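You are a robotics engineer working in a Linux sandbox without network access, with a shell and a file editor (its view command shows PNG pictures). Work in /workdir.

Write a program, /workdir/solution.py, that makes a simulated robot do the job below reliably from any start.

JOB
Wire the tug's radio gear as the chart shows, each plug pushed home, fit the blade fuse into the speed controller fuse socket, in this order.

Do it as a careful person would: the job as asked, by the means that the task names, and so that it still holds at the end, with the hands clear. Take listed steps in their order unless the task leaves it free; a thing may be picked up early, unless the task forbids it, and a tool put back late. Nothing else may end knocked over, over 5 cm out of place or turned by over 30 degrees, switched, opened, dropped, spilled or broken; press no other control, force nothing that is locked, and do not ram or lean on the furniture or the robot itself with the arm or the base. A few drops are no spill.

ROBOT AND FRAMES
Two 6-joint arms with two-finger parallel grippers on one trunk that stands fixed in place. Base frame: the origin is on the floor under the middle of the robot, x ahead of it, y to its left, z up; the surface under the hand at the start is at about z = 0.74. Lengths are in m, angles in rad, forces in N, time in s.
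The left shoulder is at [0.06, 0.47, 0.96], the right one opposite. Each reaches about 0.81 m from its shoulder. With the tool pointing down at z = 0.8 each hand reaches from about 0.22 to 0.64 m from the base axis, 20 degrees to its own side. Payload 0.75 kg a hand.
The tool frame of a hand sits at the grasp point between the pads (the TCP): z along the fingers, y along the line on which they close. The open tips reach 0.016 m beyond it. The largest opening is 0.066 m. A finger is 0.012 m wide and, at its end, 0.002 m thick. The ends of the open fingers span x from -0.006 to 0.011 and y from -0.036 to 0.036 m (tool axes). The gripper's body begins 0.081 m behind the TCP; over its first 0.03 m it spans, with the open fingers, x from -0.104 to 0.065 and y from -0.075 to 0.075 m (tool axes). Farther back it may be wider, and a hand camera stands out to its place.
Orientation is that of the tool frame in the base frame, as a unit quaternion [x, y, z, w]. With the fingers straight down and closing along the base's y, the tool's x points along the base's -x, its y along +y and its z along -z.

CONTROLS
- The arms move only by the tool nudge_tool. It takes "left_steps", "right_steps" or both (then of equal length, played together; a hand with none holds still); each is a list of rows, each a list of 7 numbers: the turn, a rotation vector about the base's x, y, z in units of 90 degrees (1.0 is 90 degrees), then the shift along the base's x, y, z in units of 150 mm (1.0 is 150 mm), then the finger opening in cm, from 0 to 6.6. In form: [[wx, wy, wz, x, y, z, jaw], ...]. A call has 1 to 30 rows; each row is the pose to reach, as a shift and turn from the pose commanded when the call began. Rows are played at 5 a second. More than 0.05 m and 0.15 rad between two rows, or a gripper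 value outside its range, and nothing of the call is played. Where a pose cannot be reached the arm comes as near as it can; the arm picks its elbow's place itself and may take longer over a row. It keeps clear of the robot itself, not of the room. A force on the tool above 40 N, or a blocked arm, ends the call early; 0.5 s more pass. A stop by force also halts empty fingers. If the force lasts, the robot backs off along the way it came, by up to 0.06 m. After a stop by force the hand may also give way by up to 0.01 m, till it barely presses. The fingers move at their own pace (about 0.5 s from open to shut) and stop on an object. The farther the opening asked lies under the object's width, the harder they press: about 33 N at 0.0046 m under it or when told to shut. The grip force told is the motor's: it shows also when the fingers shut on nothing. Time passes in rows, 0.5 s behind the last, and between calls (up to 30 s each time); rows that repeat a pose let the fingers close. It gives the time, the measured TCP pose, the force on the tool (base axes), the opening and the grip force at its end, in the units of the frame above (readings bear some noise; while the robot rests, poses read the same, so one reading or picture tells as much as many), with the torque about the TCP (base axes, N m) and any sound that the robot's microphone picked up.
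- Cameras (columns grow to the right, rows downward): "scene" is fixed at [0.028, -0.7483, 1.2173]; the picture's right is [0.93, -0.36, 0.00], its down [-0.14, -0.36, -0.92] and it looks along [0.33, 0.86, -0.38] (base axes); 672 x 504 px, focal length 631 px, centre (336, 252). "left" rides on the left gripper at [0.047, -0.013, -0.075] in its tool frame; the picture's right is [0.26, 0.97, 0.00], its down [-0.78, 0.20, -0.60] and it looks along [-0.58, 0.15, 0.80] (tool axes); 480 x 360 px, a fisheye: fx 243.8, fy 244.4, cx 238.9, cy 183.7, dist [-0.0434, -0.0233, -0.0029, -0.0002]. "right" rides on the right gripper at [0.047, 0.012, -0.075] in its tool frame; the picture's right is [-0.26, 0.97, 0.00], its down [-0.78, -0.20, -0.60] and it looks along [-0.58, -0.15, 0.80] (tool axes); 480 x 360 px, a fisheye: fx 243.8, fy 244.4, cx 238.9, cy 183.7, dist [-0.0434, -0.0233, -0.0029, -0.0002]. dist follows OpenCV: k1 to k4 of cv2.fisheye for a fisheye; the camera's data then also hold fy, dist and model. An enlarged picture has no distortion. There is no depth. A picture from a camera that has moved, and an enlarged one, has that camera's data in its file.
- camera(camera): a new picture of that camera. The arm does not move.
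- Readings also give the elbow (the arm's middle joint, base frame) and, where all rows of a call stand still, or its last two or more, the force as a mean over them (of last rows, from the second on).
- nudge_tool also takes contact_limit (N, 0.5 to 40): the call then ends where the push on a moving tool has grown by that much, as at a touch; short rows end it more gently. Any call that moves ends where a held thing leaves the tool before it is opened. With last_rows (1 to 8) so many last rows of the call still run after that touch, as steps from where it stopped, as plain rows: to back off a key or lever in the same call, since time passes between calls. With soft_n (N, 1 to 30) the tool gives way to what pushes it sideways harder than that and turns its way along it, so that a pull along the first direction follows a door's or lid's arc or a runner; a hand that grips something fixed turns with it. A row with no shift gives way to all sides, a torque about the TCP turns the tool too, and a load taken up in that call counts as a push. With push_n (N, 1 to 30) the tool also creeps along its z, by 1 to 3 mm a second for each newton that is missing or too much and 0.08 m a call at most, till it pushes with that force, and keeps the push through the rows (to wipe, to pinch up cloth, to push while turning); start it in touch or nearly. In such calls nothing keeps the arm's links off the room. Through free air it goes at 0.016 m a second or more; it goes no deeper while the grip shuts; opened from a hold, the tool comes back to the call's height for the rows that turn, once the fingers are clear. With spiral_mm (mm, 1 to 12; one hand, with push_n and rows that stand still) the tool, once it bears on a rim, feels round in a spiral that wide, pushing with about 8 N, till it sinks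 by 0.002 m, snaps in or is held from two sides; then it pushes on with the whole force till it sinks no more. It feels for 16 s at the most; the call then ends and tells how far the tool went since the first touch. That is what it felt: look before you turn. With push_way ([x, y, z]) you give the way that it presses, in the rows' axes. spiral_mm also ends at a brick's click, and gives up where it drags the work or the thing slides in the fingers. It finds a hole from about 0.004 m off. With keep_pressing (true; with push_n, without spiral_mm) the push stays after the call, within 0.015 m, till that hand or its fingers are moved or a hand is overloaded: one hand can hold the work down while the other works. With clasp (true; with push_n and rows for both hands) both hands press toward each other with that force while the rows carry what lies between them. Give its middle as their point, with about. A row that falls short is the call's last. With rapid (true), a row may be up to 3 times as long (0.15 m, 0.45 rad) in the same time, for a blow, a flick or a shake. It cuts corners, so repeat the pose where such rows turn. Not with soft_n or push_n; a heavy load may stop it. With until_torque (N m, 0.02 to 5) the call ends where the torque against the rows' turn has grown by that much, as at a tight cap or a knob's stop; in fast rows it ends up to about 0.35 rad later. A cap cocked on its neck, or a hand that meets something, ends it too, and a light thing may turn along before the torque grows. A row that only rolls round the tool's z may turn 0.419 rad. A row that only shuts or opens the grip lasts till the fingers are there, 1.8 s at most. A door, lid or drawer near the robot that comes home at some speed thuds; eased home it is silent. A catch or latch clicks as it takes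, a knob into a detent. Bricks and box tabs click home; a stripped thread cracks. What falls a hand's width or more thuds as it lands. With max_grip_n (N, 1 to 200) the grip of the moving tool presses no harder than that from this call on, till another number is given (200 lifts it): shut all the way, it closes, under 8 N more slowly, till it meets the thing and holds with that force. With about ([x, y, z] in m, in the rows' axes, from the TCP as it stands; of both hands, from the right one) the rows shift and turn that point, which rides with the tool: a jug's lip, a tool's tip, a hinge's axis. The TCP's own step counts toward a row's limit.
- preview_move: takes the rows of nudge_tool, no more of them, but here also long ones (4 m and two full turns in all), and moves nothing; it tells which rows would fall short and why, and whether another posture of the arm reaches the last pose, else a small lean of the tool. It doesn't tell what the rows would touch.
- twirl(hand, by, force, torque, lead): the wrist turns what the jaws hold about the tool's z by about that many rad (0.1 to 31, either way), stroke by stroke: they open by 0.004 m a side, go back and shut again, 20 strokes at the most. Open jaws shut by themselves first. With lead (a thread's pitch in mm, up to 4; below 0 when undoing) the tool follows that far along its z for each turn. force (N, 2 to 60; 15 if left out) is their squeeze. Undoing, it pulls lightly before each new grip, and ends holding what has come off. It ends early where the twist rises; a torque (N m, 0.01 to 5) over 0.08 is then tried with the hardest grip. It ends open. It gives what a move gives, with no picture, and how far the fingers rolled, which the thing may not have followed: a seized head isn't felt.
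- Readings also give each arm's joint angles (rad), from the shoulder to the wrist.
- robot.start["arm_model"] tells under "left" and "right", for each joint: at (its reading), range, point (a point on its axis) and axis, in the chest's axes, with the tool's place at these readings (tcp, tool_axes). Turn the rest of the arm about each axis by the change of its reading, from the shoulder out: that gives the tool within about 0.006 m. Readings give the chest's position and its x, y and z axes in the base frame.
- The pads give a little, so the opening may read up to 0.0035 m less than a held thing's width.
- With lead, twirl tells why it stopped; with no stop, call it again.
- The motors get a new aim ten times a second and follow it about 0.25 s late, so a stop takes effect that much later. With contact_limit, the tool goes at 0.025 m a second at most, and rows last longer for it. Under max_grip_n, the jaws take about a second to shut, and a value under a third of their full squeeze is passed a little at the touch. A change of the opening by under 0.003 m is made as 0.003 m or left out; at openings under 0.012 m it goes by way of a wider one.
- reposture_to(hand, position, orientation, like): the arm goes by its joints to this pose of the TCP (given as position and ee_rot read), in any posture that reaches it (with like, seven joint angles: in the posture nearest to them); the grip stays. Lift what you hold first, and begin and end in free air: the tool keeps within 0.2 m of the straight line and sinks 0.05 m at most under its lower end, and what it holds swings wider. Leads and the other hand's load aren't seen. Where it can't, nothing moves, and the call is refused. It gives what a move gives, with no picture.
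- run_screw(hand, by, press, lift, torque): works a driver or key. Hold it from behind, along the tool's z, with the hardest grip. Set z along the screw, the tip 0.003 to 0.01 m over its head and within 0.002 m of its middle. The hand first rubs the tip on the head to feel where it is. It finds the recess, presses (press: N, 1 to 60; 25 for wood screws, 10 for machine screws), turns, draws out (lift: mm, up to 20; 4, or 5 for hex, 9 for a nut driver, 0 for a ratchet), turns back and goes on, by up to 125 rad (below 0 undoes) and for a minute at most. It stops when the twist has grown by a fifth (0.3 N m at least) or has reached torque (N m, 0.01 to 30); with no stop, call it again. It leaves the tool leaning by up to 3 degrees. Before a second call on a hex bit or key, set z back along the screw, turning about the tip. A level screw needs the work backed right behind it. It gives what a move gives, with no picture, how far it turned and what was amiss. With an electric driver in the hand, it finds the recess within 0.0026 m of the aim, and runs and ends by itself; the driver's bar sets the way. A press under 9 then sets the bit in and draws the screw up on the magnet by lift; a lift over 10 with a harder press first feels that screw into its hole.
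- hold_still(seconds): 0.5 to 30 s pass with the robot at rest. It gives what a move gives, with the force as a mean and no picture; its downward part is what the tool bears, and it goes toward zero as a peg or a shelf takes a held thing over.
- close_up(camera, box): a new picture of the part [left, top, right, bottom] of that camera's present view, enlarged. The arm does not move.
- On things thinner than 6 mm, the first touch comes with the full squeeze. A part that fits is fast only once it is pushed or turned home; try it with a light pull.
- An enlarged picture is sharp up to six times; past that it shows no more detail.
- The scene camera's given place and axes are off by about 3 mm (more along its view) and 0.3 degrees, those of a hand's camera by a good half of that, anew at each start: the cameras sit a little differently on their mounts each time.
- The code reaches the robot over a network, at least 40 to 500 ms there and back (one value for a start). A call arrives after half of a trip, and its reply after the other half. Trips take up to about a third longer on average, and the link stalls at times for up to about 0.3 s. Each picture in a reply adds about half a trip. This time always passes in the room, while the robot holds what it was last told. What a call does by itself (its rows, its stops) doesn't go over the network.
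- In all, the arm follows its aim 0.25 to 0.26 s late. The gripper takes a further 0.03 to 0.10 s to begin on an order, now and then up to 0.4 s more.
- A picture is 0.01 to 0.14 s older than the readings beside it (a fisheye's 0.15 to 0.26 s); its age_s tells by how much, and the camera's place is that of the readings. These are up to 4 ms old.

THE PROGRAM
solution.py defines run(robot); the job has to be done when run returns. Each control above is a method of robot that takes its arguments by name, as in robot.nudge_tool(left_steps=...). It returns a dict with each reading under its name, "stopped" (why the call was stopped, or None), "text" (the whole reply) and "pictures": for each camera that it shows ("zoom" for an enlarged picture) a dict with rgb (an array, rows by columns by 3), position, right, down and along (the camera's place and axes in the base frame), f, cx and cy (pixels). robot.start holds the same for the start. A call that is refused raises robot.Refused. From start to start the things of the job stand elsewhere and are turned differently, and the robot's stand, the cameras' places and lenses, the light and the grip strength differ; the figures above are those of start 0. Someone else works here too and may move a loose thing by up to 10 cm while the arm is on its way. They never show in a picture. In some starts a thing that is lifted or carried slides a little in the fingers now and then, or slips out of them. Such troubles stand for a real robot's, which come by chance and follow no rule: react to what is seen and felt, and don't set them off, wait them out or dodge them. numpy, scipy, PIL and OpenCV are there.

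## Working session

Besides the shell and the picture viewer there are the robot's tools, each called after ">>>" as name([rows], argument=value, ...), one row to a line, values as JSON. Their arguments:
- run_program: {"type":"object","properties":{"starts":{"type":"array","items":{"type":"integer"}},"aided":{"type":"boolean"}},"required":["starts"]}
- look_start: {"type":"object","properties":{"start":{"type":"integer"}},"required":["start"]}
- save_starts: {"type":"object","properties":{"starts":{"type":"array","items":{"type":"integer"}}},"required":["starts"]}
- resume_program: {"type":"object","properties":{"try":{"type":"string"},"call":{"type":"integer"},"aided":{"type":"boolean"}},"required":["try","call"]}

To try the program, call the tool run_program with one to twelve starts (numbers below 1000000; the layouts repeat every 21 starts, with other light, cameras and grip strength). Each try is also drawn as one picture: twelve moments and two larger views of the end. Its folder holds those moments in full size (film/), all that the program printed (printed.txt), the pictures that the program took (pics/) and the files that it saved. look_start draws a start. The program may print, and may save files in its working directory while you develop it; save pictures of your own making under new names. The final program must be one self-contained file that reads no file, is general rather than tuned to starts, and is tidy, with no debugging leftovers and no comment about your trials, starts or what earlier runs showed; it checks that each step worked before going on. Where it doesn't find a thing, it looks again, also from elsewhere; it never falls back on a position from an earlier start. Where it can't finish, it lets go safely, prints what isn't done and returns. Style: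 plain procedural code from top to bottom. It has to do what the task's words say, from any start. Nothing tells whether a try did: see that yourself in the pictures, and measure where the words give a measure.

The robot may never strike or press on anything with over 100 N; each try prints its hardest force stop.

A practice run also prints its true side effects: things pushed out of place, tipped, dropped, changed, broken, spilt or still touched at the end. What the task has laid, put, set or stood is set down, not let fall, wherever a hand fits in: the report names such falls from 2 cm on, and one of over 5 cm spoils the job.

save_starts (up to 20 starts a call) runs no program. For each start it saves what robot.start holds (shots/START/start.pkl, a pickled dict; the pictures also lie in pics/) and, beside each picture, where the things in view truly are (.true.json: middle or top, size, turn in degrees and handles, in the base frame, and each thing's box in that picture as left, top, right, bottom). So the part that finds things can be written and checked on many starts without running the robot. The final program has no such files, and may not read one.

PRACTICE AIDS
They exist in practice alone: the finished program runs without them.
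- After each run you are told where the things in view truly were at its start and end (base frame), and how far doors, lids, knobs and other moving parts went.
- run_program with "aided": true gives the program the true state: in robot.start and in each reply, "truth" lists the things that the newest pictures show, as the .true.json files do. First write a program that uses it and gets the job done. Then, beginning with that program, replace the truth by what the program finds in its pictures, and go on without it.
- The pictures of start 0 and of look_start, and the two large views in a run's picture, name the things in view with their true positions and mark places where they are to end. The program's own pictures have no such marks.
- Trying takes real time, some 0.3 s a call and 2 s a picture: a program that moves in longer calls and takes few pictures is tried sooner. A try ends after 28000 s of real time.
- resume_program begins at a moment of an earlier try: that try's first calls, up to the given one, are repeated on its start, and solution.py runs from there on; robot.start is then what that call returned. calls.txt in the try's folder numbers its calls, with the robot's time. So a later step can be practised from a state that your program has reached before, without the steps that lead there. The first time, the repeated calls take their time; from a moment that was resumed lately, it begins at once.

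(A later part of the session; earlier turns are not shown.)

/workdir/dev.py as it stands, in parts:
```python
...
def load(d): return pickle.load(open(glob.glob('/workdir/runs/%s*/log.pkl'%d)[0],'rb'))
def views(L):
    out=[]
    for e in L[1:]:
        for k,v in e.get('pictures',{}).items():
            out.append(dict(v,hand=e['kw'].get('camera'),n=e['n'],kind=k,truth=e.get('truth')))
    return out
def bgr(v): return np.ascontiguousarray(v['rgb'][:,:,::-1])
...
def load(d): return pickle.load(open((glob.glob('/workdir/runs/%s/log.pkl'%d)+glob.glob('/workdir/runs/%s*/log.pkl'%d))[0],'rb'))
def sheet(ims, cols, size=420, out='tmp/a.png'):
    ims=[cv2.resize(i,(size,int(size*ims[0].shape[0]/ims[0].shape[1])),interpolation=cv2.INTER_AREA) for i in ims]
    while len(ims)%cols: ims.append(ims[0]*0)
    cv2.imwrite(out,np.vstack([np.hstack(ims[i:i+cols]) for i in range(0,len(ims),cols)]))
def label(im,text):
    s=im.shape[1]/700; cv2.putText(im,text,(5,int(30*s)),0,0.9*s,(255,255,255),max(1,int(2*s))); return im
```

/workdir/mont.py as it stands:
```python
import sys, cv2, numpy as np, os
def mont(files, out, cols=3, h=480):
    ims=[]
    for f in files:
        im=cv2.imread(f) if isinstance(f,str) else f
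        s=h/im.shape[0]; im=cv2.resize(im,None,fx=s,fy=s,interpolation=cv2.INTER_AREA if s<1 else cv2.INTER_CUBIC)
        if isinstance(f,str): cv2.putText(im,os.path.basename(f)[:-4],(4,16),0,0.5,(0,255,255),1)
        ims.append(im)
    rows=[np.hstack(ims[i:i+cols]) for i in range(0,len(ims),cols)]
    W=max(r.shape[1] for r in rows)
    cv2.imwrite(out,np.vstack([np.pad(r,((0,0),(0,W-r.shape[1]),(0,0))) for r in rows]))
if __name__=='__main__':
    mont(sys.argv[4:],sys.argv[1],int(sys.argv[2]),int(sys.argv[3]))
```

```bash
cd /workdir; cat src/e_plan.py
```

```text
# ---------------------------------------------------------------- planning
# A grip is the pose of the tool in the frame of the part that it holds. Pitches
# of the tool are in degrees, each with the cost of choosing it.

GRIPPER_BODY = np.array([[x, y, -0.081] for x in np.linspace(-0.104, 0.065, 20) for y in np.linspace(-0.075, 0.075, 18)])
# Balls round the hand (middle in the tool frame, radius), and the upper front edge (x, z) of the robot's stand.
HAND_BALLS = np.array([[0, 26, -15, 43], [0, -26, -15, 43], [0, 27, -84, 66], [0, -27, -84, 66], [-76, 0, -141, 60]]) * MM
STAND_EDGE = np.array([0.159, 0.82])
PLUG_PITCHES = {4: 0.5, 12: 0.0, 20: 0.1, 28: 0.6}
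FUSE_PITCHES = {37: 0.2, 42: 0.0}
RELAY_PITCHES = {-22: 0.8, -10: 0.3, 2: 0.0, 14: 0.0, 26: 0.4}
HOVER = 0.055


def make_grip(kind, pitch, inset):
    """The grip with the fingertips level with the part's underside, an inset ahead of its rear end."""
    half, axes = half_sizes(kind), hand_axes(0, pitch * DEG)
    return pose(axes, [inset - half[0], 0, 0.0096 * max(-np.sin(pitch * DEG), 0) - half[2]] - axes @ FINGERTIP)


def hovering(tool, height):
    """A pose on the way down to a grip."""
    return shifted(tool, height * unit(Z - tool[:3, 2]))


def clearance(tool, opening, blocks):
    """How far the fingers and the gripper's body stay from the gear, and the body from the table."""
    fingers = finger_corners(opening, np.arange(0, 0.075, 0.008)).reshape(-1, 2, 2, 3)
    fingers = np.linspace(fingers[:, 0], fingers[:, 1], 4).reshape(-1, 3)
    points = place(tool, np.r_[fingers, GRIPPER_BODY])[:, None]
    return min(np.maximum(blocks[:, 0] - points, points - blocks[:, 1]).max(2).min(), points[len(fingers):, 0, 2].min() - 0.015)


def strain(arm, tool, easy=0.555):
    """A cost for reaching a pose. It grows as the wrist gets farther than easy from the shoulder, and near the stand."""
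    tool = read_tool(arm, tool)
    span = np.linalg.norm(tool[:3, 3] - arm["lengths"][2] * tool[:3, 2] - arm["shoulder"])
    beyond = np.maximum(place(tool, HAND_BALLS[:, :3])[:, [0, 2]] - STAND_EDGE, 0)
    room = (np.linalg.norm(beyond, axis=1) - HAND_BALLS[:, 3]).min()
    joints = joints_for(arm, tool, 0.1) if span < 0.592 and room > 0.003 else None
    if joints is None or joints[4] < 0.2:
        return np.inf
    return 0.3 * (max(span - easy, 0) / 0.02) ** 2 + 2 * max(0.5 - joints[4], 0) + (max(0.024 - room, 0) / 0.012) ** 2


def clutter(part, inset, opening):
    """How much lies where the open fingers come down beside a part."""
    view, half = part["view"], half_sizes(part["kind"])
    if "coloured" not in view:
        view["coloured"] = np.max([feature(view, kind) for kind in HUES], 0)
    along, across = inset - half[0] + np.linspace(-0.003, 0.012, 11), np.arange(half[1] + 0.001, opening / 2 + 0.01, MM)
    points = np.stack(np.meshgrid(along, np.r_[-across, across], [0.003 - half[2]]), -1)[:, :, 0]
    eye = place(inverse(part["pose"]), view["pose"][:3, 3])
    over = meet_plane(eye, points - eye, 0.7 * half[2] * Z, Z)
    shows = (abs(over[..., 1]) > half[1] + 0.001) & (over[..., 1] * points[..., 1] > 0)
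    under_tips = abs(points[..., 1]) < opening / 2 + 0.0045
    points = place(part["pose"], points)
    loose = look_up(view, view["coloured"], points) * np.where(under_tips, 1, 0.15)
    solid = look_up(view, blackness(view), points) * np.where(under_tips, 2, 1)
    return ((loose + solid) * shows).sum() / 30


def ways_to_take(arm, part, pitches, blocks):
    """The ways an arm can take a part. The hand leans about the part's axis only where it must."""
    kind, width = part["kind"], 2 * half_sizes(part["kind"])[1]
    insets, steepest = ((0.002, 0.006, 0.011), 30 * DEG) if kind in LEADS else ((0.007, 0.003, 0.010), 12 * DEG)
    crowding = {(inset, width + gap): 30 * abs(inset - insets[0]) + 1.2e-5 / gap ** 2
                + (0 if "socket" in part else clutter(part, inset, width + gap))
                for inset in insets for gap in ((0.012, 0.018) if kind == "cable" else (0.005, 0.008, 0.012))}
    ways = []
    for lean in steepest * np.array([0, 1, -1, 2, -2, 3, -3]) / 3:
        for (pitch, dislike), inset in itertools.product(pitches.items(), insets):
            grip = shifted(make_grip(kind, pitch, inset), (width / 2 + 0.004) * np.sin(abs(lean)) * Z)
            taking = pose(turn(X * lean)) @ grip
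            tool = part["pose"] @ taking
            cost = dislike + 4 * abs(lean) + max(strain(arm, tool), strain(arm, hovering(tool, HOVER)))
            fitting = [(crowded, opening) for (at, opening), crowded in crowding.items()
                       if at == inset and cost < np.inf and clearance(tool, opening, blocks) > 0.002]
            if fitting:
                ways.append({"cost": cost + min(fitting)[0], "arm": arm, "part": part, "grip": grip, "taking": taking,
                             "opening": min(fitting)[1], "pitch": pitch})
        if lean <= 0 and any(way["cost"] < 1 + 4 * abs(lean) for way in ways):
            break
    return ways


def home_pose(socket, roll=0.0):
    """Where a part sits when it is pushed home."""
    if socket == "fuse":
        return pose(turn(Z * np.pi) @ turn(Y * np.pi / 2), FUSE_SOCKET + FUSE[0] * Z)
    return pose(turn(X * roll), [-HALF_BODY, SOCKETS[socket], SOCKET_Z])


def best_roll(arm, kind, socket, grip, blocks):
    """The cost of pushing a part home with a grip, and the roll about its axis that makes it least."""
    choices = [(np.inf, 0.0)]
    for roll in [0] if kind == "orange" else arm["side"] * DEG * np.array([0, 8, 16, 23, 30]):
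        tool = home_pose(socket, roll) @ grip
        cost = strain(arm, tool, 0.53) + 0.6 * (roll / (30 * DEG)) ** 2
        if cost < min(choices)[0] and clearance(tool, 2 * half_sizes(kind)[1] + 0.005, blocks) > 0.001:
            choices.append((cost, roll))
    return min(choices)


def open_sockets(kind, seated):
    return [socket for socket in CHART[kind] if socket not in seated]


def arches_over(spot, kind, seated, margin=0.03):
    """The other leads that arch over a spot, or will once they are wired, each with its count of loose plugs."""
    found = {}
    for colour in set(LEADS) - {kind}:
        first, second = (SOCKETS[socket] for socket in CHART[colour])
        depth = 0.44 * np.sqrt(LEADS[colour]["length"] ** 2 - (first - second) ** 2) - 0.03
        ahead, aside = min(spot[0] + 0.07, 0), spot[1] - (first + second) / 2
        if np.hypot(ahead / (depth + margin), aside / (abs(first - second) / 2 + margin)) < 1:
            found[colour] = len(open_sockets(colour, seated))
    return found


def dragged(plug, socket):
    """About where a plug comes to lie when the other end of its lead goes into a socket."""
    anchor = np.array([-0.07, SOCKETS[socket], 0])
    way = plug["pose"][:3, 3] - anchor
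    return anchor + way * min(1, 0.85 * LEADS[plug["kind"]]["length"] / np.linalg.norm(way))


def direct_moves(arm, part, seated):
    """The ways to take a part straight to one of its sockets."""
    kind, blocks = part["kind"], obstacles(seated)
    sockets = [part["socket"]] if "socket" in part else open_sockets(kind, seated)
    moves = []
    for way in ways_to_take(arm, part, FUSE_PITCHES if kind == "orange" else PLUG_PITCHES, blocks):
        for socket in sockets:
            crossing = len(sockets) == 2 and (part["pose"][1, 0] > 0) != (socket == sockets[0])
            cost = way["cost"] + best_roll(arm, kind, socket, way["grip"], blocks)[0] + 0.8 * crossing
            if cost < np.inf:
                moves.append({**way, "cost": cost, "socket": socket})
    return moves


def landings(arms, part, seated, room):
    """Poses on the table from which a part is easier to fit, with their costs.

    Until the wiring is done the fuse belongs beside the board, where no lead sweeps it along.
    """
    kind, blocks, tugging = part.get("lead", part["kind"]), obstacles(seated), "lead" in part
    grip = make_grip(kind, *((37, 0.007) if kind == "orange" else (12, 0.002)))
    pushing = [min(best_roll(arm, kind, socket, grip, blocks)[0] for socket in open_sockets(kind, seated)) for arm in arms]
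    anchors = [place(home_pose(socket), -0.024 * X) for socket in CHART[kind] if socket in seated]
    parking = kind == "orange" and len(seated) < 8
    found = []
    for spot, free in zip(TABLE_GRID[::25, ::25].reshape(-1, 3), room[::25, ::25].ravel()):
        distance = np.linalg.norm(spot - part["pose"][:3, 3])
        if parking:
            fit = 0 < spot[0] < 0.05 and 0.33 < abs(spot[1]) < 0.37
        else:
            fit = (-0.25 < spot[0] < -0.08 and abs(spot[1]) < 0.3 and distance > 0.07 * tugging
                   and min(arches_over(spot, kind, seated, 0.07 if tugging else 0.04).values(), default=2) == 2)
        slack = all(np.linalg.norm(spot - end) < 0.75 * LEADS[kind]["length"] - 0.05 * tugging for end in anchors)
        for heading in np.arange(8) * np.pi / 4 if fit and slack and free > 0.015 else []:
            landing = pose(turn(Z * heading), spot + half_sizes(part["kind"])[2] * Z)
            onward = [push + strain(arm, landing @ grip) for arm, push in zip(arms, pushing) if push < np.inf]
            cost = min([*onward, 4 if parking or tugging else np.inf])
            if cost < np.inf and (not parking or clearance(landing @ grip, 0.041, blocks) > 0.008):
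                swing = np.arccos(np.clip(landing[:2, 0] @ part["pose"][:2, 0], -1, 1))
                found.append((cost + 150 * max(0.04 - free, 0) + 3 * distance + 0.2 * swing, landing))
    return sorted(found, key=lambda choice: choice[0])


def best_landing(arm, choices, grip, blocks):
    """The cost and the pose of the best of the landings that an arm reaches with a grip."""
    best = np.inf, None
    for cost, landing in choices:
        if cost >= best[0]:
            break
        tool = landing @ grip
        cost += strain(arm, tool) + strain(arm, shifted(tool, 0.09 * Z))
        if cost < best[0] and clearance(tool, 0.041, blocks) > 0.008:
            best = cost, landing
    return best


def relay_moves(arm, part, seated, choices):
    """The ways to move a part to one of some landings."""
    blocks, moves = obstacles(seated), {}
    for way in sorted(ways_to_take(arm, part, RELAY_PITCHES, blocks), key=lambda way: way["cost"]):
        if way["pitch"] not in moves:
            cost, landing = best_landing(arm, choices, way["grip"], blocks)
            moves[way["pitch"]] = {**way, "cost": way["cost"] + cost, "landing": landing, "choices": choices}
    return [move for move in moves.values() if move["cost"] < np.inf]


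def tug_moves(arms, views, colour, plug, seated, room):
    """The ways to draw a plug out into the open by its cable. The plug is None if it was not found."""
    def dislike(stretch):
        spot = stretch["pose"][:3, 3]
        off = np.random.rand() if plug is None else 30 * abs(np.linalg.norm(spot - plug["pose"][:3, 3]) - 0.06)
        barred = spot[0] > -0.03 or abs(spot[1]) > 0.38 or 0 in arches_over(spot, colour, seated, 0.02).values()
        return np.inf if barred else off + 40 * max(-0.25 - spot[0], 0) + clutter(stretch, 0.006, 0.02)

    stretches = [{"kind": "cable", "lead": colour, "pose": frame @ pose(turn(Z * way)), "view": view}
                 for view in views for frame in find_stretches(view, colour) for way in (0, np.pi)]
    moves = []
    for cost, stretch in sorted(((dislike(stretch), stretch) for stretch in stretches), key=lambda pair: pair[0])[:4]:
        choices = landings(arms, stretch, seated, room) if cost < np.inf else []
        moves += [{**move, "cost": move["cost"] + cost} for arm in arms for move in relay_moves(arm, stretch, seated, choices)]
    return moves


def plug_moves(arms, views, plug, parts, seated, room, setbacks):
    """The ways to get on with a loose plug. No lead is closed over another's plug, if that can be helped."""
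    kind, spot = plug["kind"], plug["pose"][:3, 3]
    arches, closing = arches_over(spot, kind, seated).values(), len(open_sockets(kind, seated)) == 1
    twins = [other for other in parts if other["kind"] == kind and other is not plug and not closing]
    trapping = closing and any(kind in arches_over(other["pose"][:3, 3], other["kind"], seated) for other in parts)
    snagged = 0 in arches or crossed(plug)
    moves = [move for arm in arms for move in direct_moves(arm, plug, seated)]
    awkward = min((move["cost"] for move in moves), default=np.inf) > 4
    for move in moves:
        drawn_under = any(0 in arches_over(dragged(twin, move["socket"]), kind, seated).values() for twin in twins)
        move["cost"] += 10 * trapping + 2.5 * drawn_under
    if awkward or trapping and 1 in arches:
        choices = landings(arms, plug, seated, room)
        moves += [{**move, "cost": move["cost"] + 2} for arm in arms for move in relay_moves(arm, plug, seated, choices)]
    moves = [{**move, "cost": move["cost"] + 7 * snagged} for move in moves]
    if snagged or not moves or setbacks >= 2:
        moves += [{**move, "cost": move["cost"] + 2 * snagged} for move in tug_moves(arms, views, kind, plug, seated, room)]
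    return [{**move, "cost": move["cost"] - 6 * closing - 3 * any(arches) - 6 * spot[0]} for move in moves]


def fuse_moves(arms, fuse, seated, room, setbacks):
    """The ways to get on with the fuse: first out of the way of the wiring, and into its socket when that is done."""
    x, y = fuse["pose"][:2, 3]
    wiring = len(seated) < 8
    if wiring and (x > -0.02 and abs(y) > 0.29 or abs(y) > 0.36 or setbacks > 2):
        return []
    moves = [] if wiring else [move for arm in arms for move in direct_moves(arm, fuse, seated)]
    if min((move["cost"] for move in moves), default=np.inf) > 4:
        choices = landings(arms, fuse, seated, room)
        moves += [{**move, "cost": move["cost"] + 2} for arm in arms for move in relay_moves(arm, fuse, seated, choices)]
    return [{**move, "cost": move["cost"] - 12 + 8 * crossed(fuse)} for move in moves]
```

```bash
cd /workdir; cat src/f_work.py; cat dev.py rp.py xcommon.py build.sh sub.py
```

```text
# ---------------------------------------------------------------- the survey

# Shifts of the perch (ahead, outward, up) for looking again from elsewhere, and how far out each one looks.
GLANCES = [(0, 0, 0, 0.18), (0.08, 0.03, -0.05, 0.06), (-0.02, -0.03, -0.1, 0.18), (0.04, 0.16, -0.05, 0.22)]


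def go_to_perch(arm, glance=0):
    """Go high over the arm's half of the table, to look on and be out of the other's way."""
    if arm.get("glance") == glance:
        return
    side, here = -arm["side"], true_tool(arm)
    position = place(arm["frame"], [0.28, side * 0.17, TABLE + 0.42])
    position[1] = side * max(side * position[1], 0.13)
    position += np.multiply(GLANCES[glance][:3], [1, side, 1])
    sight = np.array([-0.13, side * GLANCES[glance][3], 0]) - position - [-0.05, 0, 0.07]
    axes = hand_axes(0, np.arctan2(sight[0], -sight[2]) - 8 * DEG, np.arctan2(sight[1], -sight[2]))
    arm["jaw"] = OPEN
    move_through(arm, [raised(here, 0.12), pose(axes, position)], 0.045)
    arm["glance"] = glance


def calibrate_posture(arm, axes, y):
    """Calibrate an arm against the gear with its hand turned the way it will push."""
    arm["glance"] = None
    for x, z in ((-0.115, 0.25), (-0.14, 0.23), (-0.09, 0.27)):
        move_through(arm, [pose(axes, [x, y, z] - axes @ arm["mount"][:3, 3])], 0.04)
        view = photograph(arm, np.array([0, y, 0.05]), 0.15)
        camera = sight_board(view, (2 * DEG, 0.003))
        note("calib", arm["hand"], camera is not None)
        if camera is not None:
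            calibrate_arm(arm, view, camera)
            note("   ", turn_vector(arm["twist"]) / DEG, arm["frame"][:3, 3])
            return


def set_up(arms):
    """Calibrate both arms against the gear."""
    for arm in arms:
        move_through(arm, [pose(hand_axes(0, -10 * DEG), [0.30, -0.17 * arm["side"], TABLE + 0.28])], 0.045)
    for arm in arms:
        side = -arm["side"]
        calibrate_hand(arm)
        for y, pitch in ((0.17, 32), (0.1, 38), (0.25, 28), (0.1, 24)):
            move_through(arm, [pose(hand_axes(0, pitch * DEG), [0.30, y * side, TABLE + 0.28])], 0.045)
            if find_gear(arm):
                break
        else:
            raise RuntimeError("the radio gear was not found")
        calibrate_posture(arm, hand_axes(0, 14 * DEG, -side * 6 * DEG), 0.14 * side)
        go_to_perch(arm)


def look_over(arms, seated, glance):
    """A view of the table from each arm's perch, corrected by the marks on the gear."""
    views = []
    for arm in arms:
        go_to_perch(arm, glance)
    for arm in arms:
        view = photograph(arm, np.array([-0.12, -0.18 * arm["side"], 0]), 0.235)
        camera = sight_board(view, (1.5 * DEG, 0.003))
        view["arm"], view["fix"] = arm, np.eye(4) if camera is None else camera @ inverse(view["pose"])
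        view["pose"] = view["fix"] @ view["pose"]
        views.append(mask_view(view, obstacles(seated)))
    return views


def look_closer(views, spot, size):
    """An enlarged picture of a spot from the perch whose fingers hide it least, or else from the nearer one."""
    around = spot + box_corners([[-0.015, -0.015, 0], [0.015, 0.015, 0]])
    view = max(views, key=lambda view: look_up(mask_view(dict(view)), 1, around).sum() - view["arm"]["side"] * spot[1])
    close = photograph(view["arm"], place(inverse(view["fix"]), spot), size)
    close["pose"] = view["fix"] @ close["pose"]
    return mask_view(close)


def inspect_socket(views, kind, socket):
    """The part that sticks in a socket, with how far it stands out, or None."""
    home = home_pose(socket)
    view = look_closer(views, home[:3, 3], 0.045)
    found, seen = fit_outline(view, outline_of(kind), short_of(home, 0.003), [1e-4, 0.02, 0.03, 0.008, 0.002, 0.0003],
                              {3: (0.008, 17), 4: (0.003, 7)})
    out = -place(inverse(home), found[:3, 3])[0]
    note("inspect", socket, round(out / MM, 1), round(seen, 2))
    return {"kind": kind, "pose": found, "view": view, "socket": socket, "out": out} if seen > 0.35 else None


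def loose_parts(views, kinds, seated):
    """The parts on the table. A fuse is looked at closely for the way its blades point."""
    parts = take_stock(views, kinds)
    closer = [mask_view(look_closer(views, part["pose"][:3, 3], 0.04), obstacles(seated)) for part in parts if part["kind"] == "orange"]
    fuses = sorted(take_stock(closer, ["orange"]), key=lambda part: -part["seen"] - 5 * blade_contrast(part["view"], part["pose"]))
    note("fuses", [(np.round(p["pose"][:3, 3] / MM).tolist(), round(p["seen"], 2), round(float(blade_contrast(p["view"], p["pose"])), 3)) for p in fuses])
    return [part for part in parts if part["kind"] in LEADS] + fuses[:1]


def pinned_leads(views, kinds, seated):
    """The leads that something lies across."""
    places = []
    for view in views if len(kinds) > 1 else []:
        places += [spot for spot in meeting_places(view, kinds) if -view["arm"]["side"] * spot[1] > -0.02
                   and abs(spot[1]) < 0.33 and spot[0] < 0 and all(np.linalg.norm(spot - other) > 0.025 for other in places)]
    return set().union(*(covered_leads(mask_view(look_closer(views, spot, 0.05), obstacles(seated)), kinds) for spot in places))


# ---------------------------------------------------------------- handling

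def short_of(home, distance):
    return home @ pose(position=-distance * X)


def holding(arm, kind):
    return -0.004 < arm["opening"] - 2 * half_sizes(kind)[1] < 0.001 and arm["jaw"] == 0


def look_again(arm, part, seated, size, reach):
    """The part as the hand's camera sees it now, or None if it is no longer there."""
    view = photograph(arm, part["pose"][:3, 3], size)
    if "socket" not in part:
        mask_view(view, obstacles(seated))
    if part["kind"] == "cable":
        frames = [frame @ pose(turn(Z * np.pi * (frame[:3, 0] @ part["pose"][:3, 0] < 0))) for frame in find_stretches(view, part["lead"])]
        found = min(frames, key=lambda frame: np.linalg.norm((frame - part["pose"])[:3, 3]), default=None)
        near = found is not None and np.linalg.norm((found - part["pose"])[:3, 3]) < 2 * reach
        return {**part, "pose": found, "view": view} if near else None
    rocking = 0.06 if part["kind"] == "orange" else 1e-4
    found, seen = fit_outline(view, outline_of(part["kind"]), part["pose"], [rocking, 0.06, 0.3, 0.01, 0.01, 0.003],
                              {2: (0.16, 5), 3: (reach, 13), 4: (reach, 13)})
    change = inverse(part["pose"]) @ found
    note("again", change[:3, 3] / MM, turn_vector(change) / DEG, found[2, 3], seen)
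    return {**part, "pose": found, "view": view} if seen > (0.35 if "socket" in part else 0.5) else None


def take_hold(move, seated, setbacks):
    """Take a part with the best grip that a close look allows; True if it is in the fingers."""
    arm, part = move["arm"], move["part"]
    arm["glance"] = None
    hover = hovering(part["pose"] @ move["taking"], HOVER)
    if not move_through(arm, [shifted(hover, 0.04 * Z), hover], 0.04):
        return False
    part = look_again(arm, part, seated, 0.05, 0.014)
    if part is None or part["kind"] in LEADS and "socket" not in part and setbacks < 4 and crossed(part):
        note("NOT TAKEN", "gone" if part is None else "crossed")
        return False
    moves = relay_moves(arm, part, seated, move["choices"]) if "landing" in move else direct_moves(arm, part, seated)
    moves = [other for other in moves if other.get("socket") == move.get("socket")]
    if not moves:
        return False
    move.update(min(moves, key=lambda other: other["cost"] + min(setbacks, 1.5) * np.random.rand()))
    note("grip", move["cost"], "pitch", move["pitch"], "inset", (place(move["grip"], FINGERTIP)[0] + half_sizes(part["kind"])[0]) / MM, "open", move["opening"], "lean", turn_vector(move["taking"] @ inverse(move["grip"]))[0] / DEG)
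    arm["jaw"] = move["opening"]
    move_through(arm, [hovering(part["pose"] @ move["taking"], height) for height in (HOVER, 0.021)], 0.02)
    part = look_again(arm, part, seated, 0.03, 0.005)
    if part is None:
        note("NOT TAKEN", "gone")
        return False
    tool = part["pose"] @ move["taking"]
    settle_at(arm, hovering(tool, 0.021), 0.002)
    sinking = 0 if "socket" in part else 0.004 if part["kind"] == "cable" else 0.0015
    move_through(arm, [hovering(tool, -sinking)], 0.007, touching=True)
    note("down", (inverse(tool) @ true_tool(arm))[:3, 3] / MM)
    if true_tool(arm)[2, 3] < tool[2, 3] + 0.007:
        set_jaw(arm, 0)
        note("shut", arm["opening"])
    if not holding(arm, part["kind"]):
        note("NOT TAKEN", "no hold")
        let_go(arm, part["kind"])
    return holding(arm, part["kind"])


def let_go(arm, kind):
    set_jaw(arm, max(arm["jaw"], 2 * half_sizes(kind)[1] + 0.007, arm["opening"] + 0.007 * (arm["jaw"] == 0)))
    move_through(arm, [hovering(true_tool(arm), 0.035)], 0.012)


def set_down(arm, kind, tool):
    """Carry what is held to the table and let go of it there."""
    height = 0.1 if kind == "orange" else 0.07
    move_through(arm, [raised(true_tool(arm), height), raised(tool, height), shifted(tool, 0.025 * Z)])
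    if holding(arm, kind):
        move_through(arm, [shifted(tool, -0.003 * Z)], 0.007, touching=True)
        let_go(arm, kind)


def measure_grip(arm, kind, grip):
    """The grip as a picture shows it, or None if the part is not seen in the fingers."""
    view = photograph(arm, place(true_tool(arm) @ inverse(grip), 0.002 * X * (1 if kind == "orange" else -1)), 0.026)
    tool = view["pose"] @ inverse(view["mount"])
    prior = tool @ inverse(grip)
    rocking = 0.02 if kind == "orange" else 1e-4
    part, seen = fit_outline(view, outline_of(kind), prior, [rocking, 0.3, 0.02, 0.004, 0.001, 0.002],
                             {1: (0.5, 17), 3: (0.008, 9), 5: (0.004, 5)})
    note("  held", turn_vector(inverse(prior) @ part) / DEG, (inverse(prior) @ part)[:3, 3] / MM, seen)
    return inverse(part) @ tool if seen > 0.4 else None


def sight_socket(arm, socket, reach):
    """Shift the arm's calibration so that the socket is where a picture shows it; the shift, or None."""
    if socket == "fuse":
        view = photograph(arm, FUSE_SOCKET, 0.025 + reach)
        label, seen = fit_outline(view, label_outline, pose(position=FUSE_SOCKET), [1e-4] * 3 + [0.004, 0.004, reach / 3],
                                  {3: (reach, 17), 4: (reach, 17)})
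        shift = label[:3, 3] - FUSE_SOCKET
    else:
        view = photograph(arm, np.array([0, SOCKETS[socket], SOCKET_Z]), 0.011 + reach)
        shift, seen = fit_ring(view, socket, reach / MM)
    note("  socket", shift / MM, seen)
    if seen < 0.45:
        return None
    arm["frame"] = shifted(arm["frame"], -shift)
    return shift


def line_up(arm, kind, socket, home, grip):
    """Bring the pin or the blades just before the socket, by sight; the grip as last seen, or None."""
    prong = BLADES if kind == "orange" else LEADS[kind]["pin"]
    aside = home[:3, :3] @ Y * np.sign(arm["mount"][1, 3]) * (0 if kind == "orange" else 0.005)
    for gap, tries in ((0.022, 2), (0.007, 3)):
        for _ in range(tries):
            goal = shifted(short_of(home, prong + gap), aside * (gap > 0.01))
            if not settle_at(arm, goal @ grip, gap / 8) or not holding(arm, kind):
                return None
            grip = measure_grip(arm, kind, grip)
            if grip is None:
                return None
            shift = sight_socket(arm, socket, 0.45 * gap)
            probe(arm, None, kind, grip)
            if shift is not None and np.linalg.norm((true_tool(arm) @ inverse(grip) - goal)[:3, 3]) < 0.35 * gap:
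                break
        if shift is None:
            return None
    return grip if settle_at(arm, short_of(home, prong + 0.003) @ grip, 0.0008) else None


def jacobian(arm, joints):
    return np.array([tool_for(arm, joints + 1e-5 * step)[:3, 3] - tool_for(arm, joints)[:3, 3] for step in np.eye(6)]).T / 1e-5


def push_step(arm, tool, way, force):
    """Aim at a tool pose and push beyond it, along a way, with a force."""
    joints = joints_for(arm, read_tool(arm, tool), 0)
    joints = arm["joints"] if joints is None else joints
    lead = np.clip((joints - arm["joints"]) / 0.0008, -1, 1) * arm["band"]
    return play(arm, [joints + lead + jacobian(arm, joints).T @ arm["frame"][:3, :3].T @ way * force / STIFFNESS] * 2)


def press(arm, way, forces):
    """Push what is held a little farther along a way, then ease off; True if it snapped."""
    sounds = [push_step(arm, shifted(true_tool(arm), MM * way), way, force)["text"] for force in forces]
    sounds.append(play(arm, [arm["joints"]] * 2)["text"])
    arm["lead"] = np.zeros(6)
    return "snap" in "".join(sounds)


def push_home(arm, home, grip, prong):
    """Push a part in, a millimetre or a newton at a time; True if it snaps home.

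    A part that sticks under the full push is cocked in its socket: its rear end is swayed to free it.
    """
    move_through(arm, [short_of(home, prong - 0.002) @ grip], 0.004, touching=True)
    sways = list(np.interp(np.arange(18), [0, 3, 4, 5, 9, 13, 17], [-0.7, -2.8, -1, 1, 3, 0, -3]) * MM)
    force, sway, snapped = 0, 0, False
    out = -place(inverse(home) @ true_tool(arm), inverse(grip)[:3, 3])[0]
    for _ in range(50):
        reply = push_step(arm, home @ pose(position=[MM - out, 0, sway]) @ grip, home[:3, 0], force)
        before, out = out, -place(inverse(home) @ true_tool(arm), inverse(grip)[:3, 3])[0]
        note("  push", force, round(sway / MM, 1), np.round(place(inverse(home) @ true_tool(arm), inverse(grip)[:3, 3]) / MM, 1), np.round(reply[arm["hand"] + "_ft_force"]))
        snapped = "snap" in reply["text"]
        missed = force > 10 and out > prong - 0.002
        if snapped or missed or reply["stopped"] or out < -0.003 or not sways:
            break
        if before - out > 0.0015:
            force = max(force - 0.5, 0)
        elif before - out < 0.0005 and force < 16:
            force += 1.25
        elif before - out < 0.0005:
            sway = sways.pop(0)
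    return press(arm, home[:3, 0], [9] * snapped) or snapped


def fit_part(move, seated):
    """Carry a part to its socket and push it home; True if it snapped in and was let go."""
    arm, kind, socket, grip = move["arm"], move["part"]["kind"], move["socket"], move["grip"]
    prong, blocks = BLADES if kind == "orange" else LEADS[kind]["pin"], obstacles(seated)
    home = home_pose(socket, best_roll(arm, kind, socket, grip, blocks)[1])
    if "socket" in move["part"]:
        path = [shifted(true_tool(arm), -0.035 * home[:3, 0])]
    elif kind == "orange":
        path = [raised(true_tool(arm), 0.13)] + [shifted(home, stop) @ grip for stop in ((-0.12, 0, 0.07), (-0.02, 0, 0.05), (0, 0, 0.04))]
    else:
        stops = [(-0.16, 0, 0.04)] * (len(open_sockets(kind, seated)) == 2) + [(-0.07, 0, 0.03), (-0.05, 0, 0)]
        path = [shifted(home, stop) @ grip for stop in stops]
    if not move_through(arm, path):
        return False
    for offset in (0, 0.001, -0.001):
        grip = line_up(arm, kind, socket, home, grip) if holding(arm, kind) else None
        if grip is None:
            note("LOST", arm["opening"])
            return False
        move["grip"] = grip
        note("ENTER", kind, socket, "roll", turn_vector(home)[0] / DEG, "pitch", np.arcsin(grip[0, 2]) / DEG)
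        snapped = push_home(arm, home @ pose(position=(offset - 0.0015 * (kind != "orange")) * Z), grip, prong)
        note("RESULT", kind, socket, snapped)
        probe(arm, None, kind, grip)
        if snapped:
            let_go(arm, kind)
            return True
        move_through(arm, [short_of(home, prong + 0.02) @ grip], 0.008, touching=True)
    return False


def give_up(arms, move, seated, room):
    """Lay a part that would not go in back on the table."""
    arm, kind = move["arm"], move["part"]["kind"]
    retreat = shifted(true_tool(arm), [-0.1, 0, 0.04] if kind == "orange" else [-0.04, 0, 0])
    move_through(arm, [raised(true_tool(arm), retreat[2, 3]), retreat])
    landing = best_landing(arm, landings(arms, move["part"], seated, room), move["grip"], obstacles(seated))[1]
    set_down(arm, kind, shifted(retreat, (0.012 - retreat[2, 3]) * Z) if landing is None else landing @ move["grip"])


# ---------------------------------------------------------------- the job

ROUNDS = 50
NEARLY_HOME = 0.0032


def choose_move(arms, views, parts, seated, room, setbacks, searching):
    """The best thing to do next, or None. After a long search, a lead is pulled at to bring a plug to light."""
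    wiring = [kind for kind in LEADS if open_sockets(kind, seated)]
    begun = any(len(open_sockets(kind, seated)) == 1 for kind in wiring)
    pinned = set() if begun else pinned_leads(views, wiring + ["orange"] * bool(wiring), seated)
    note("SURVEY", pinned, [(p["kind"], np.round(p["pose"][:2, 3] / MM).tolist(), round(np.arctan2(p["pose"][1, 0], p["pose"][0, 0]) / DEG)) for p in parts])
    moves = []
    for part in parts:
        kind = part["kind"]
        if "socket" in part:
            moves += [{**move, "cost": move["cost"] - 12} for arm in arms for move in direct_moves(arm, part, seated)]
        elif kind == "orange":
            moves += fuse_moves(arms, part, seated, room, setbacks[kind])
        else:
            moves += plug_moves(arms, views, part, [other for other in parts if "socket" not in other], seated, room, setbacks[kind])
    if searching and not moves:
        moves = [move for kind in wiring for move in tug_moves(arms, views, kind, None, seated, room)]

    def cost(move):
        kind = move["part"].get("lead", move["part"]["kind"])
        return move["cost"] + 3 * (kind in pinned) + setbacks[kind] * (1.5 + np.random.rand())

    return min(moves, key=cost, default=None)


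def carry_out(arms, move, seated, room, setbacks):
    """Take a part and fit it, press it home or move it; True if that went as planned."""
    arm, part, kind = move["arm"], move["part"], move["part"]["kind"]
    note("MOVE", arm["hand"], kind, part["pose"][:2, 3], move.get("socket") or move["landing"][:2, 3], move["cost"], part.get("out", ""))
    at_table = at_socket = arm["frame"], arm["twist"]
    if move.get("socket") == "fuse":
        calibrate_posture(arm, (home_pose("fuse") @ move["grip"])[:3, :3], FUSE_SOCKET[1] - 0.05 * arm["side"])
        at_socket = arm["frame"], arm["twist"]
    arm["frame"], arm["twist"] = at_socket if "socket" in part else at_table
    done = take_hold(move, seated, setbacks)
    if done and "socket" not in part:
        done = move_through(arm, [shifted(true_tool(arm), 0.07 * Z)], 0.02) and holding(arm, kind)
    if done and "landing" in move:
        set_down(arm, kind, move["landing"] @ move["grip"])
    elif done and part.get("out", 1) < NEARLY_HOME:
        press(arm, home_pose(move["socket"])[:3, 0], [3, 6, 9, 11, 13])
        let_go(arm, kind)
    elif done:
        arm["frame"], arm["twist"] = at_socket
        done = fit_part(move, seated)
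    arm["frame"], arm["twist"] = at_table
    if holding(arm, kind):
        give_up(arms, move, seated, room)
    return done


def review(views, doubtful, seated, pressed, searching):
    """Inspect the doubtful sockets and bring the seated ones up to date; the parts that stand out of theirs."""
    stuck = []
    for socket, kind in list(doubtful.items()):
        part = inspect_socket(views, kind, socket)
        if part is None and socket in seated and not searching:
            continue
        seated.pop(socket, None)
        if part is not None and part["out"] > (0.0025 if socket in pressed else 0.0012):
            stuck.append(part)
            continue
        if part is not None:
            seated[socket] = kind
        del doubtful[socket]
    return stuck


def do_job(arms, seated):
    """Look, choose a move and make it, until every part is seen home in its socket."""
    setbacks = dict.fromkeys(CHART, 0)
    doubtful, pressed, glance = {}, set(), 0
    for _ in range(ROUNDS):
        views = look_over(arms, seated, glance % len(GLANCES))
        searching = glance >= len(GLANCES) - 1
        stuck = review(views, doubtful, seated, pressed, searching)
        if len(seated) == 9 and not doubtful:
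            return
        move = None
        if len(stuck) == len(doubtful):
            views = [mask_view(view, obstacles(seated)) for view in views]
            parts = loose_parts(views, [kind for kind in CHART if open_sockets(kind, seated)], seated)
            room = free_room(views)
            move = choose_move(arms, views, stuck + parts, seated, room, setbacks, searching)
        if move is None:
            glance += 1
            if glance > 2 * len(GLANCES):
                return
            continue
        part, socket = move["part"], move.get("socket")
        kind = part.get("lead", part["kind"])
        done = carry_out(arms, move, seated, room, setbacks[kind])
        setbacks[kind] += 0.5 * (socket is None) if done else 1
        glance = int(socket == "fuse")
        if socket is not None:
            doubtful[socket] = kind
        if socket is not None and done:
            seated[socket] = kind
            if part.get("out", 1) < NEARLY_HOME:
                pressed.add(socket)
            elif len(seated) >= 8:
                doubtful.update(seated)


def main(robot):
    arms, seated = [make_arm(robot, hand) for hand in HANDS], {}
    set_up(arms)
    do_job(arms, seated)
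    for arm in arms:
        go_to_perch(arm)
    note("SEATED", len(seated), seated)
    print("seated", len(seated))
import glob,pickle,time,sys
for f in sorted(glob.glob('/workdir/src/*.py')): exec(open(f).read())
from mont import mont
np.set_printoptions(precision=4,suppress=True,linewidth=200)
def tool_pose(e,h): return pose(Rotation.from_quat(e[h+'_ee_rot']).as_matrix(),e[h+'_position'])
def jac(a,q):
    T=tool_for(a,q); J=np.zeros((6,6))
    for i in range(6):
        U=tool_for(a,q+1e-5*np.eye(6)[i]); J[:,i]=np.r_[U[:3,3]-T[:3,3],turn_vector(U@inverse(T))]/1e-5
    return J
def load(d): return pickle.load(open(glob.glob('/workdir/runs/%s*/log.pkl'%d)[0],'rb'))
def views(L):
    out=[]
    for e in L[1:]:
        for k,v in e.get('pictures',{}).items():
            out.append(dict(v,hand=e['kw'].get('camera'),n=e['n'],kind=k,truth=e.get('truth')))
    return out
def bgr(v): return np.ascontiguousarray(v['rgb'][:,:,::-1])
def reading(L,n):
    while 'left_position' not in L[n]: n-=1
    return L[n]
def prep(v,pose_=np.eye(4),gains=np.ones(3)):
    v['image']=cv2.GaussianBlur(v['rgb'].astype(np.float32)*np.float32(gains),(0,0),0.8); v['pose']=pose_; return v
def draw(v,outline,T,im=None,col=(0,255,255),up=2):
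    if im is None: im=cv2.resize(cv2.convertScaleAbs(bgr(v),alpha=1.3),None,fx=up,fy=up,interpolation=cv2.INTER_CUBIC)
    F=inverse(v['pose'])@T; mk=stack_marks(outline(inverse(F)[:3,3])); sp,n=project_marks(v,F,mk)
    for p in (sp+0.5)*up-0.5: cv2.circle(im,(int(round(p[0]*8)),int(round(p[1]*8))),10,col,-1,cv2.LINE_AA,3)
    return im
def load(d): return pickle.load(open((glob.glob('/workdir/runs/%s/log.pkl'%d)+glob.glob('/workdir/runs/%s*/log.pkl'%d))[0],'rb'))
def sheet(ims, cols, size=420, out='tmp/a.png'):
    ims=[cv2.resize(i,(size,int(size*ims[0].shape[0]/ims[0].shape[1])),interpolation=cv2.INTER_AREA) for i in ims]
    while len(ims)%cols: ims.append(ims[0]*0)
    cv2.imwrite(out,np.vstack([np.hstack(ims[i:i+cols]) for i in range(0,len(ims),cols)]))
def label(im,text):
    s=im.shape[1]/700; cv2.putText(im,text,(5,int(30*s)),0,0.9*s,(255,255,255),max(1,int(2*s))); return im
"""Offline replay of a logged run with the run's own solution.py; hooks collect the fits."""
import pickle, numpy as np, glob
def replay(run, upto=None, patch=None):
    src = open('/workdir/runs/%s/solution.py' % run).read()
    G = {'__name__': 'sol'}
    exec(src, G)
    L = pickle.load(open('/workdir/runs/%s/log.pkl' % run, 'rb'))
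    G['REPLAY'] = (run, len(L) if upto is None else upto)
    fits = []
    old = G['fit_outline']
    def hook(view, outline, prior, doubt, search=None):
        res = old(view, outline, prior, doubt, search)
        import sys
        f = sys._getframe(1)
        fits.append(dict(n=len(G['LOG']) - 1, view={k: v for k, v in view.items()}, prior=prior, doubt=doubt, search=search, pose=res[0], seen=res[1],
                         who=f.f_code.co_name, args={k: v for k, v in f.f_locals.items() if k in ('kind', 'colour', 'socket', 'grip')}, truth=G['LOG'][-1].get('truth')))
        return res
    G['fit_outline'] = hook
    class R:
        start = L[0]; Refused = Exception
        def __getattr__(s, n): raise SystemExit
    if patch: patch(G)
    try: G['main'](G['Rec'](R()))
    except (SystemExit, SystemError): pass
    return fits, G
if __name__ == '__main__':
    import sys
    for run in sys.argv[1:]:
        fits, G = replay(run)
        keep = [f for f in fits if f['who'] in ('measure_grip', 'sight_socket')]
        pickle.dump(keep, open('/workdir/tmp/fits_%s.pkl' % run, 'wb'))
        print(run, len(fits), len(keep))

cd /workdir; cat src/*.py $1 xlog.py > solution.py; python3 -c "import solution"
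def sub(path, old, new, count=1):
    path = '/workdir/src/' + path
    s = open(path).read(); assert old in s, (path, old[:60]); open(path, 'w').write(s.replace(old, new, count))
def between(path, first, last, new):
    """Replace from the start of first up to (not including) last."""
    path = '/workdir/src/' + path
    s = open(path).read(); a = s.index(first); b = s.index(last, a + 1) if last else len(s)
    open(path, 'w').write(s[:a] + new + s[b:])
```

```bash
cd /workdir; ls runs | tail -12; ./ev 029_start17 | head -70
```

```text
027_start0
027_start12
027_start2
028_start0
029_start1
029_start13
029_start17
029_start18
029_start3
029_start4
029_start5
029_start8
[20] MOVE right orange [-0.1656  0.2377] [ 0.015 -0.36 ] -5.3 
[22] grip 5.1 pitch 26 inset 3.0 open 0.041 lean 12.0
[40] MOVE left red [-0.1049  0.2649] battery OUT -2.1 
[98] MOVE left red [-0.1745  0.0083] BATT -3.5 
[145] MOVE right blue [-0.117  0.085] SIGNAL -2.1 
[198] MOVE right blue [-0.1632 -0.175 ] CH2 -7.9 
[246] inspect CH2 -1.4 0.99
[248] MOVE right green [-0.1893 -0.2133] servo IN 1.2 
[297] MOVE right yellow [-0.1478 -0.1119] MOTOR -0.7275 
[352] MOVE right green [-0.1991  0.0292] CH1 -4.7 
[402] MOVE left yellow [-0.248  0.229] motor IN -3.9 
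[405] grip 0.7815 pitch 12 inset 2.0 open 0.027 lean 10.0
[470] MOVE right orange [ 0.0219 -0.363 ] [-0.135 -0.26 ] -9.3 
[488] MOVE right orange [-0.1331 -0.2585] fuse -11.6 
[532] RESULT orange fuse False
[555] RESULT orange fuse False
[578] RESULT orange fuse False
[591] inspect fuse 3.0 0.0
[593] MOVE right orange [-0.1814 -0.2107] fuse -11.8 
[630] RESULT orange fuse False
[655] RESULT orange fuse False
[678] RESULT orange fuse False
[690] inspect fuse 3.0 0.0
[692] MOVE right orange [-0.2038 -0.2624] fuse -11.6 
[729] RESULT orange fuse False
[754] RESULT orange fuse False
[785] RESULT orange fuse False
[797] inspect fuse 3.0 0.0
[799] MOVE right orange [-0.2048 -0.1837] fuse -11.9 
[847] RESULT orange fuse False
[870] RESULT orange fuse False
[892] RESULT orange fuse False
[904] inspect fuse 3.0 0.0
[906] MOVE right orange [-0.2039 -0.1104] fuse -11.6 
[946] RESULT orange fuse False
[970] RESULT orange fuse False
[997] RESULT orange fuse False
[1009] inspect fuse 3.0 0.0
[1011] MOVE right orange [-0.2052 -0.1859] fuse -11.8 
[1048] RESULT orange fuse False
[1073] RESULT orange fuse False
[1100] RESULT orange fuse False
[1112] inspect fuse 3.0 0.0
[1114] MOVE right orange [-0.2033 -0.1104] fuse -11.7 
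[1151] RESULT orange fuse False
[1178] RESULT orange fuse False
[1210] RESULT orange fuse False
[1222] inspect fuse 3.0 0.0
[1224] MOVE right orange [-0.202  -0.1872] fuse -11.7 
[1260] RESULT orange fuse False
[1284] RESULT orange fuse False
[1305] RESULT orange fuse False
[1317] inspect fuse 3.0 0.0
[1323] MOVE right orange [-0.2287 -0.2325] fuse -11.6 
[1364] RESULT orange fuse False
[1383] RESULT orange fuse False
[1406] RESULT orange fuse False
[1419] inspect fuse 3.0 0.0
[1425] MOVE right orange [-0.2261 -0.1599] fuse -11.9 
[1469] RESULT orange fuse False
[1493] RESULT orange fuse False
[1531] RESULT orange fuse False
[1544] inspect fuse 3.0 0.0
[1551] MOVE right orange [-0.2266 -0.0863] fuse -11.7 
[1588] RESULT orange fuse False
[1609] RESULT orange fuse False
[1633] RESULT orange fuse False
[1646] inspect fuse 3.0 0.0
[1653] MOVE right orange [-0.2037 -0.159 ] fuse -11.8 
[1689] RESULT orange fuse False
```

```bash
cd /workdir; grep -n "^\[\(49[0-9]\|5[0-4][0-9]\)\]" runs/029_start17/notes.txt | grep -v "land " | cut -c1-170 | head -70
```

```text
503:[491] calib right True
504:[491]     [-0.5835 -0.9071  0.3423] [-0.5146  0.0925 -0.7406]
506:[494] again [-0.6  7.3 -1.9] [-0.2  2.5  1.5] 0.0044 0.9634
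507:[494] grip 0.6001 pitch 37 inset 10.0 open 0.041 lean 0.0
509:[496] again [ 1.5 -1.6  0.8] [ 0.2105 -0.3231  0.0136] 0.0051 1.0
513:[499] down [-0.8 -0.2 -1.2]
514:[500] shut 0.0279
518:[506]   held [ 0.0884 -0.7233  0.1202] [ 0.6 -0.  -1.5] 0.9146
519:[507]   socket [-0.6187 -0.1753 -0.8132] 0.8824
520:[507]     truth-est [-0.8  2.7 -1.2] at [ 41.  38. 105.] tilt 2 est 0.9
526:[513]   held [ 0.1033 -0.0625 -0.0307] [ 0.1356 -0.0719 -0.0464] 0.939
527:[514]   socket [0.0825 0.5245 0.0107] 0.3529
528:[514]     truth-est [-0.6  2.6 -1.1] at [38. 37. 90.] tilt 1 est 0.4
532:[518]   held [ 0.0108 -0.057   0.0066] [ 0.0627 -0.0799 -0.0441] 0.9146
533:[519]   socket [-0.1091  0.1953 -0.2438] 0.8529
534:[519]     truth-est [-1.2  2.8 -1.2] at [39. 38. 93.] tilt 1 est 0.2
536:[520] ENTER orange fuse roll -127.3 pitch 36.2
538:[522]   push 0 0.0 [-13.2  -0.6  -0.3] [-2. -4.  3.]
539:[523]   push 1.2 0.0 [-13.3  -0.5  -0.2] [-1. -3.  4.]
540:[524]   push 2.5 0.0 [-13.2  -0.3  -0.1] [2. 5. 6.]
541:[525]   push 3.8 0.0 [-13.1  -0.3  -0.1] [2. 6. 9.]
542:[526]   push 5.0 0.0 [-13.2  -0.3  -0. ] [-2. -4.  9.]
543:[527]   push 6.2 0.0 [-13.2  -0.2   0.1] [ 0. -1. 12.]
544:[528]   push 7.5 0.0 [-13.1  -0.2   0. ] [ 4.  8. 15.]
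545:[529]   push 8.8 0.0 [-13.1  -0.1   0. ] [-2. -2. 15.]
546:[530]   push 10.0 0.0 [-13.   -0.1   0.1] [ 6.  9. 16.]
547:[531]   push 11.2 0.0 [-13.   -0.    0.1] [ 4.  6. 18.]
548:[532] RESULT orange fuse False
549:[532]     truth-est [-0.8  2.8 -0.5] at [39. 38. 87.] tilt 0 est 1.1
551:[534]   held [ 0.0318  0.1226 -0.0385] [-0.1929  0.0919  0.0171] 0.939
552:[535]   socket [0.2229 0.0434 0.1043] 0.8676
553:[535]     truth-est [-1.3  2.7 -0.6] at [ 38.  38. 106.] tilt 1 est 0.2
559:[541]   held [ 0.0033  0.0889 -0.0246] [-0.0209 -0.047  -0.0043] 0.9268
560:[542]   socket [-0.0653  0.0753 -0.2354] 0.8529
561:[542]     truth-est [-1.4  3.2 -1.7] at [39. 38. 93.] tilt 1 est 0.2
563:[543] ENTER orange fuse roll -127.3 pitch 36.4
565:[545]   push 0 0.0 [-13.3  -0.3  -0.2] [ 5.  8. -5.]
566:[546]   push 1.2 0.0 [-13.3  -0.1  -0.2] [4. 6. 5.]
567:[547]   push 2.5 0.0 [-13.4  -0.1  -0.3] [2. 4. 6.]
568:[548]   push 3.8 0.0 [-13.3  -0.1  -0.4] [-1.  3.  7.]
569:[549]   push 5.0 0.0 [-13.4  -0.   -0.2] [-2. -3. 10.]
```

```bash
cd /workdir; cat > t19.py <<'E'
from dev import *
L=load('029_start17')
V={v['n']:v for v in views(L)}
ims=[]
for n in (491,506,507,513,514,518,519,541,542):
    v=V[n]; ims.append(label(cv2.convertScaleAbs(bgr(v),alpha=1.2),str(n)))
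    print(n,v['rgb'].shape,[ (t['name'],t['centre'],t.get('size'),t.get('tilt'),t.get('turn')) for t in (v['truth'] or []) if 'fuse' in t['name']])
sheet(ims,3,500)
E
./py t19.py
```

```text
491 (480, 480, 3) [('blade fuse', [0.386, -0.355, 0.744], [0.029, 0.009, 0.033], 90, None), ('speed controller fuse socket', [0.555, -0.065, 0.802], [0.029, 0.029, 0.015], 0, None)]
506 (480, 480, 3) [('blade fuse', [0.556, -0.062, 0.845], [0.029, 0.009, 0.033], 2, None), ('speed controller fuse socket', [0.555, -0.065, 0.802], [0.029, 0.029, 0.015], 0, None)]
507 (480, 480, 3) [('blade fuse', [0.556, -0.062, 0.845], [0.029, 0.009, 0.033], 2, None), ('speed controller fuse socket', [0.555, -0.065, 0.802], [0.029, 0.029, 0.015], 0, None)]
513 (480, 480, 3) [('blade fuse', [0.553, -0.063, 0.83], [0.029, 0.009, 0.033], 1, None), ('speed controller fuse socket', [0.555, -0.065, 0.802], [0.029, 0.029, 0.015], 0, None)]
514 (480, 480, 3) [('blade fuse', [0.553, -0.063, 0.83], [0.029, 0.009, 0.033], 1, None), ('speed controller fuse socket', [0.555, -0.065, 0.802], [0.029, 0.029, 0.015], 0, None)]
518 (480, 480, 3) [('blade fuse', [0.554, -0.062, 0.833], [0.029, 0.009, 0.033], 1, None), ('speed controller fuse socket', [0.555, -0.065, 0.802], [0.029, 0.029, 0.015], 0, None)]
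519 (480, 480, 3) [('blade fuse', [0.554, -0.062, 0.833], [0.029, 0.009, 0.033], 1, None), ('speed controller fuse socket', [0.555, -0.065, 0.802], [0.029, 0.029, 0.015], 0, None)]
541 (480, 480, 3) [('blade fuse', [0.554, -0.062, 0.833], [0.029, 0.009, 0.033], 1, None), ('speed controller fuse socket', [0.555, -0.065, 0.802], [0.029, 0.029, 0.015], 0, None)]
542 (480, 480, 3) [('blade fuse', [0.554, -0.062, 0.833], [0.029, 0.009, 0.033], 1, None), ('speed controller fuse socket', [0.555, -0.065, 0.802], [0.029, 0.029, 0.015], 0, None)]
```

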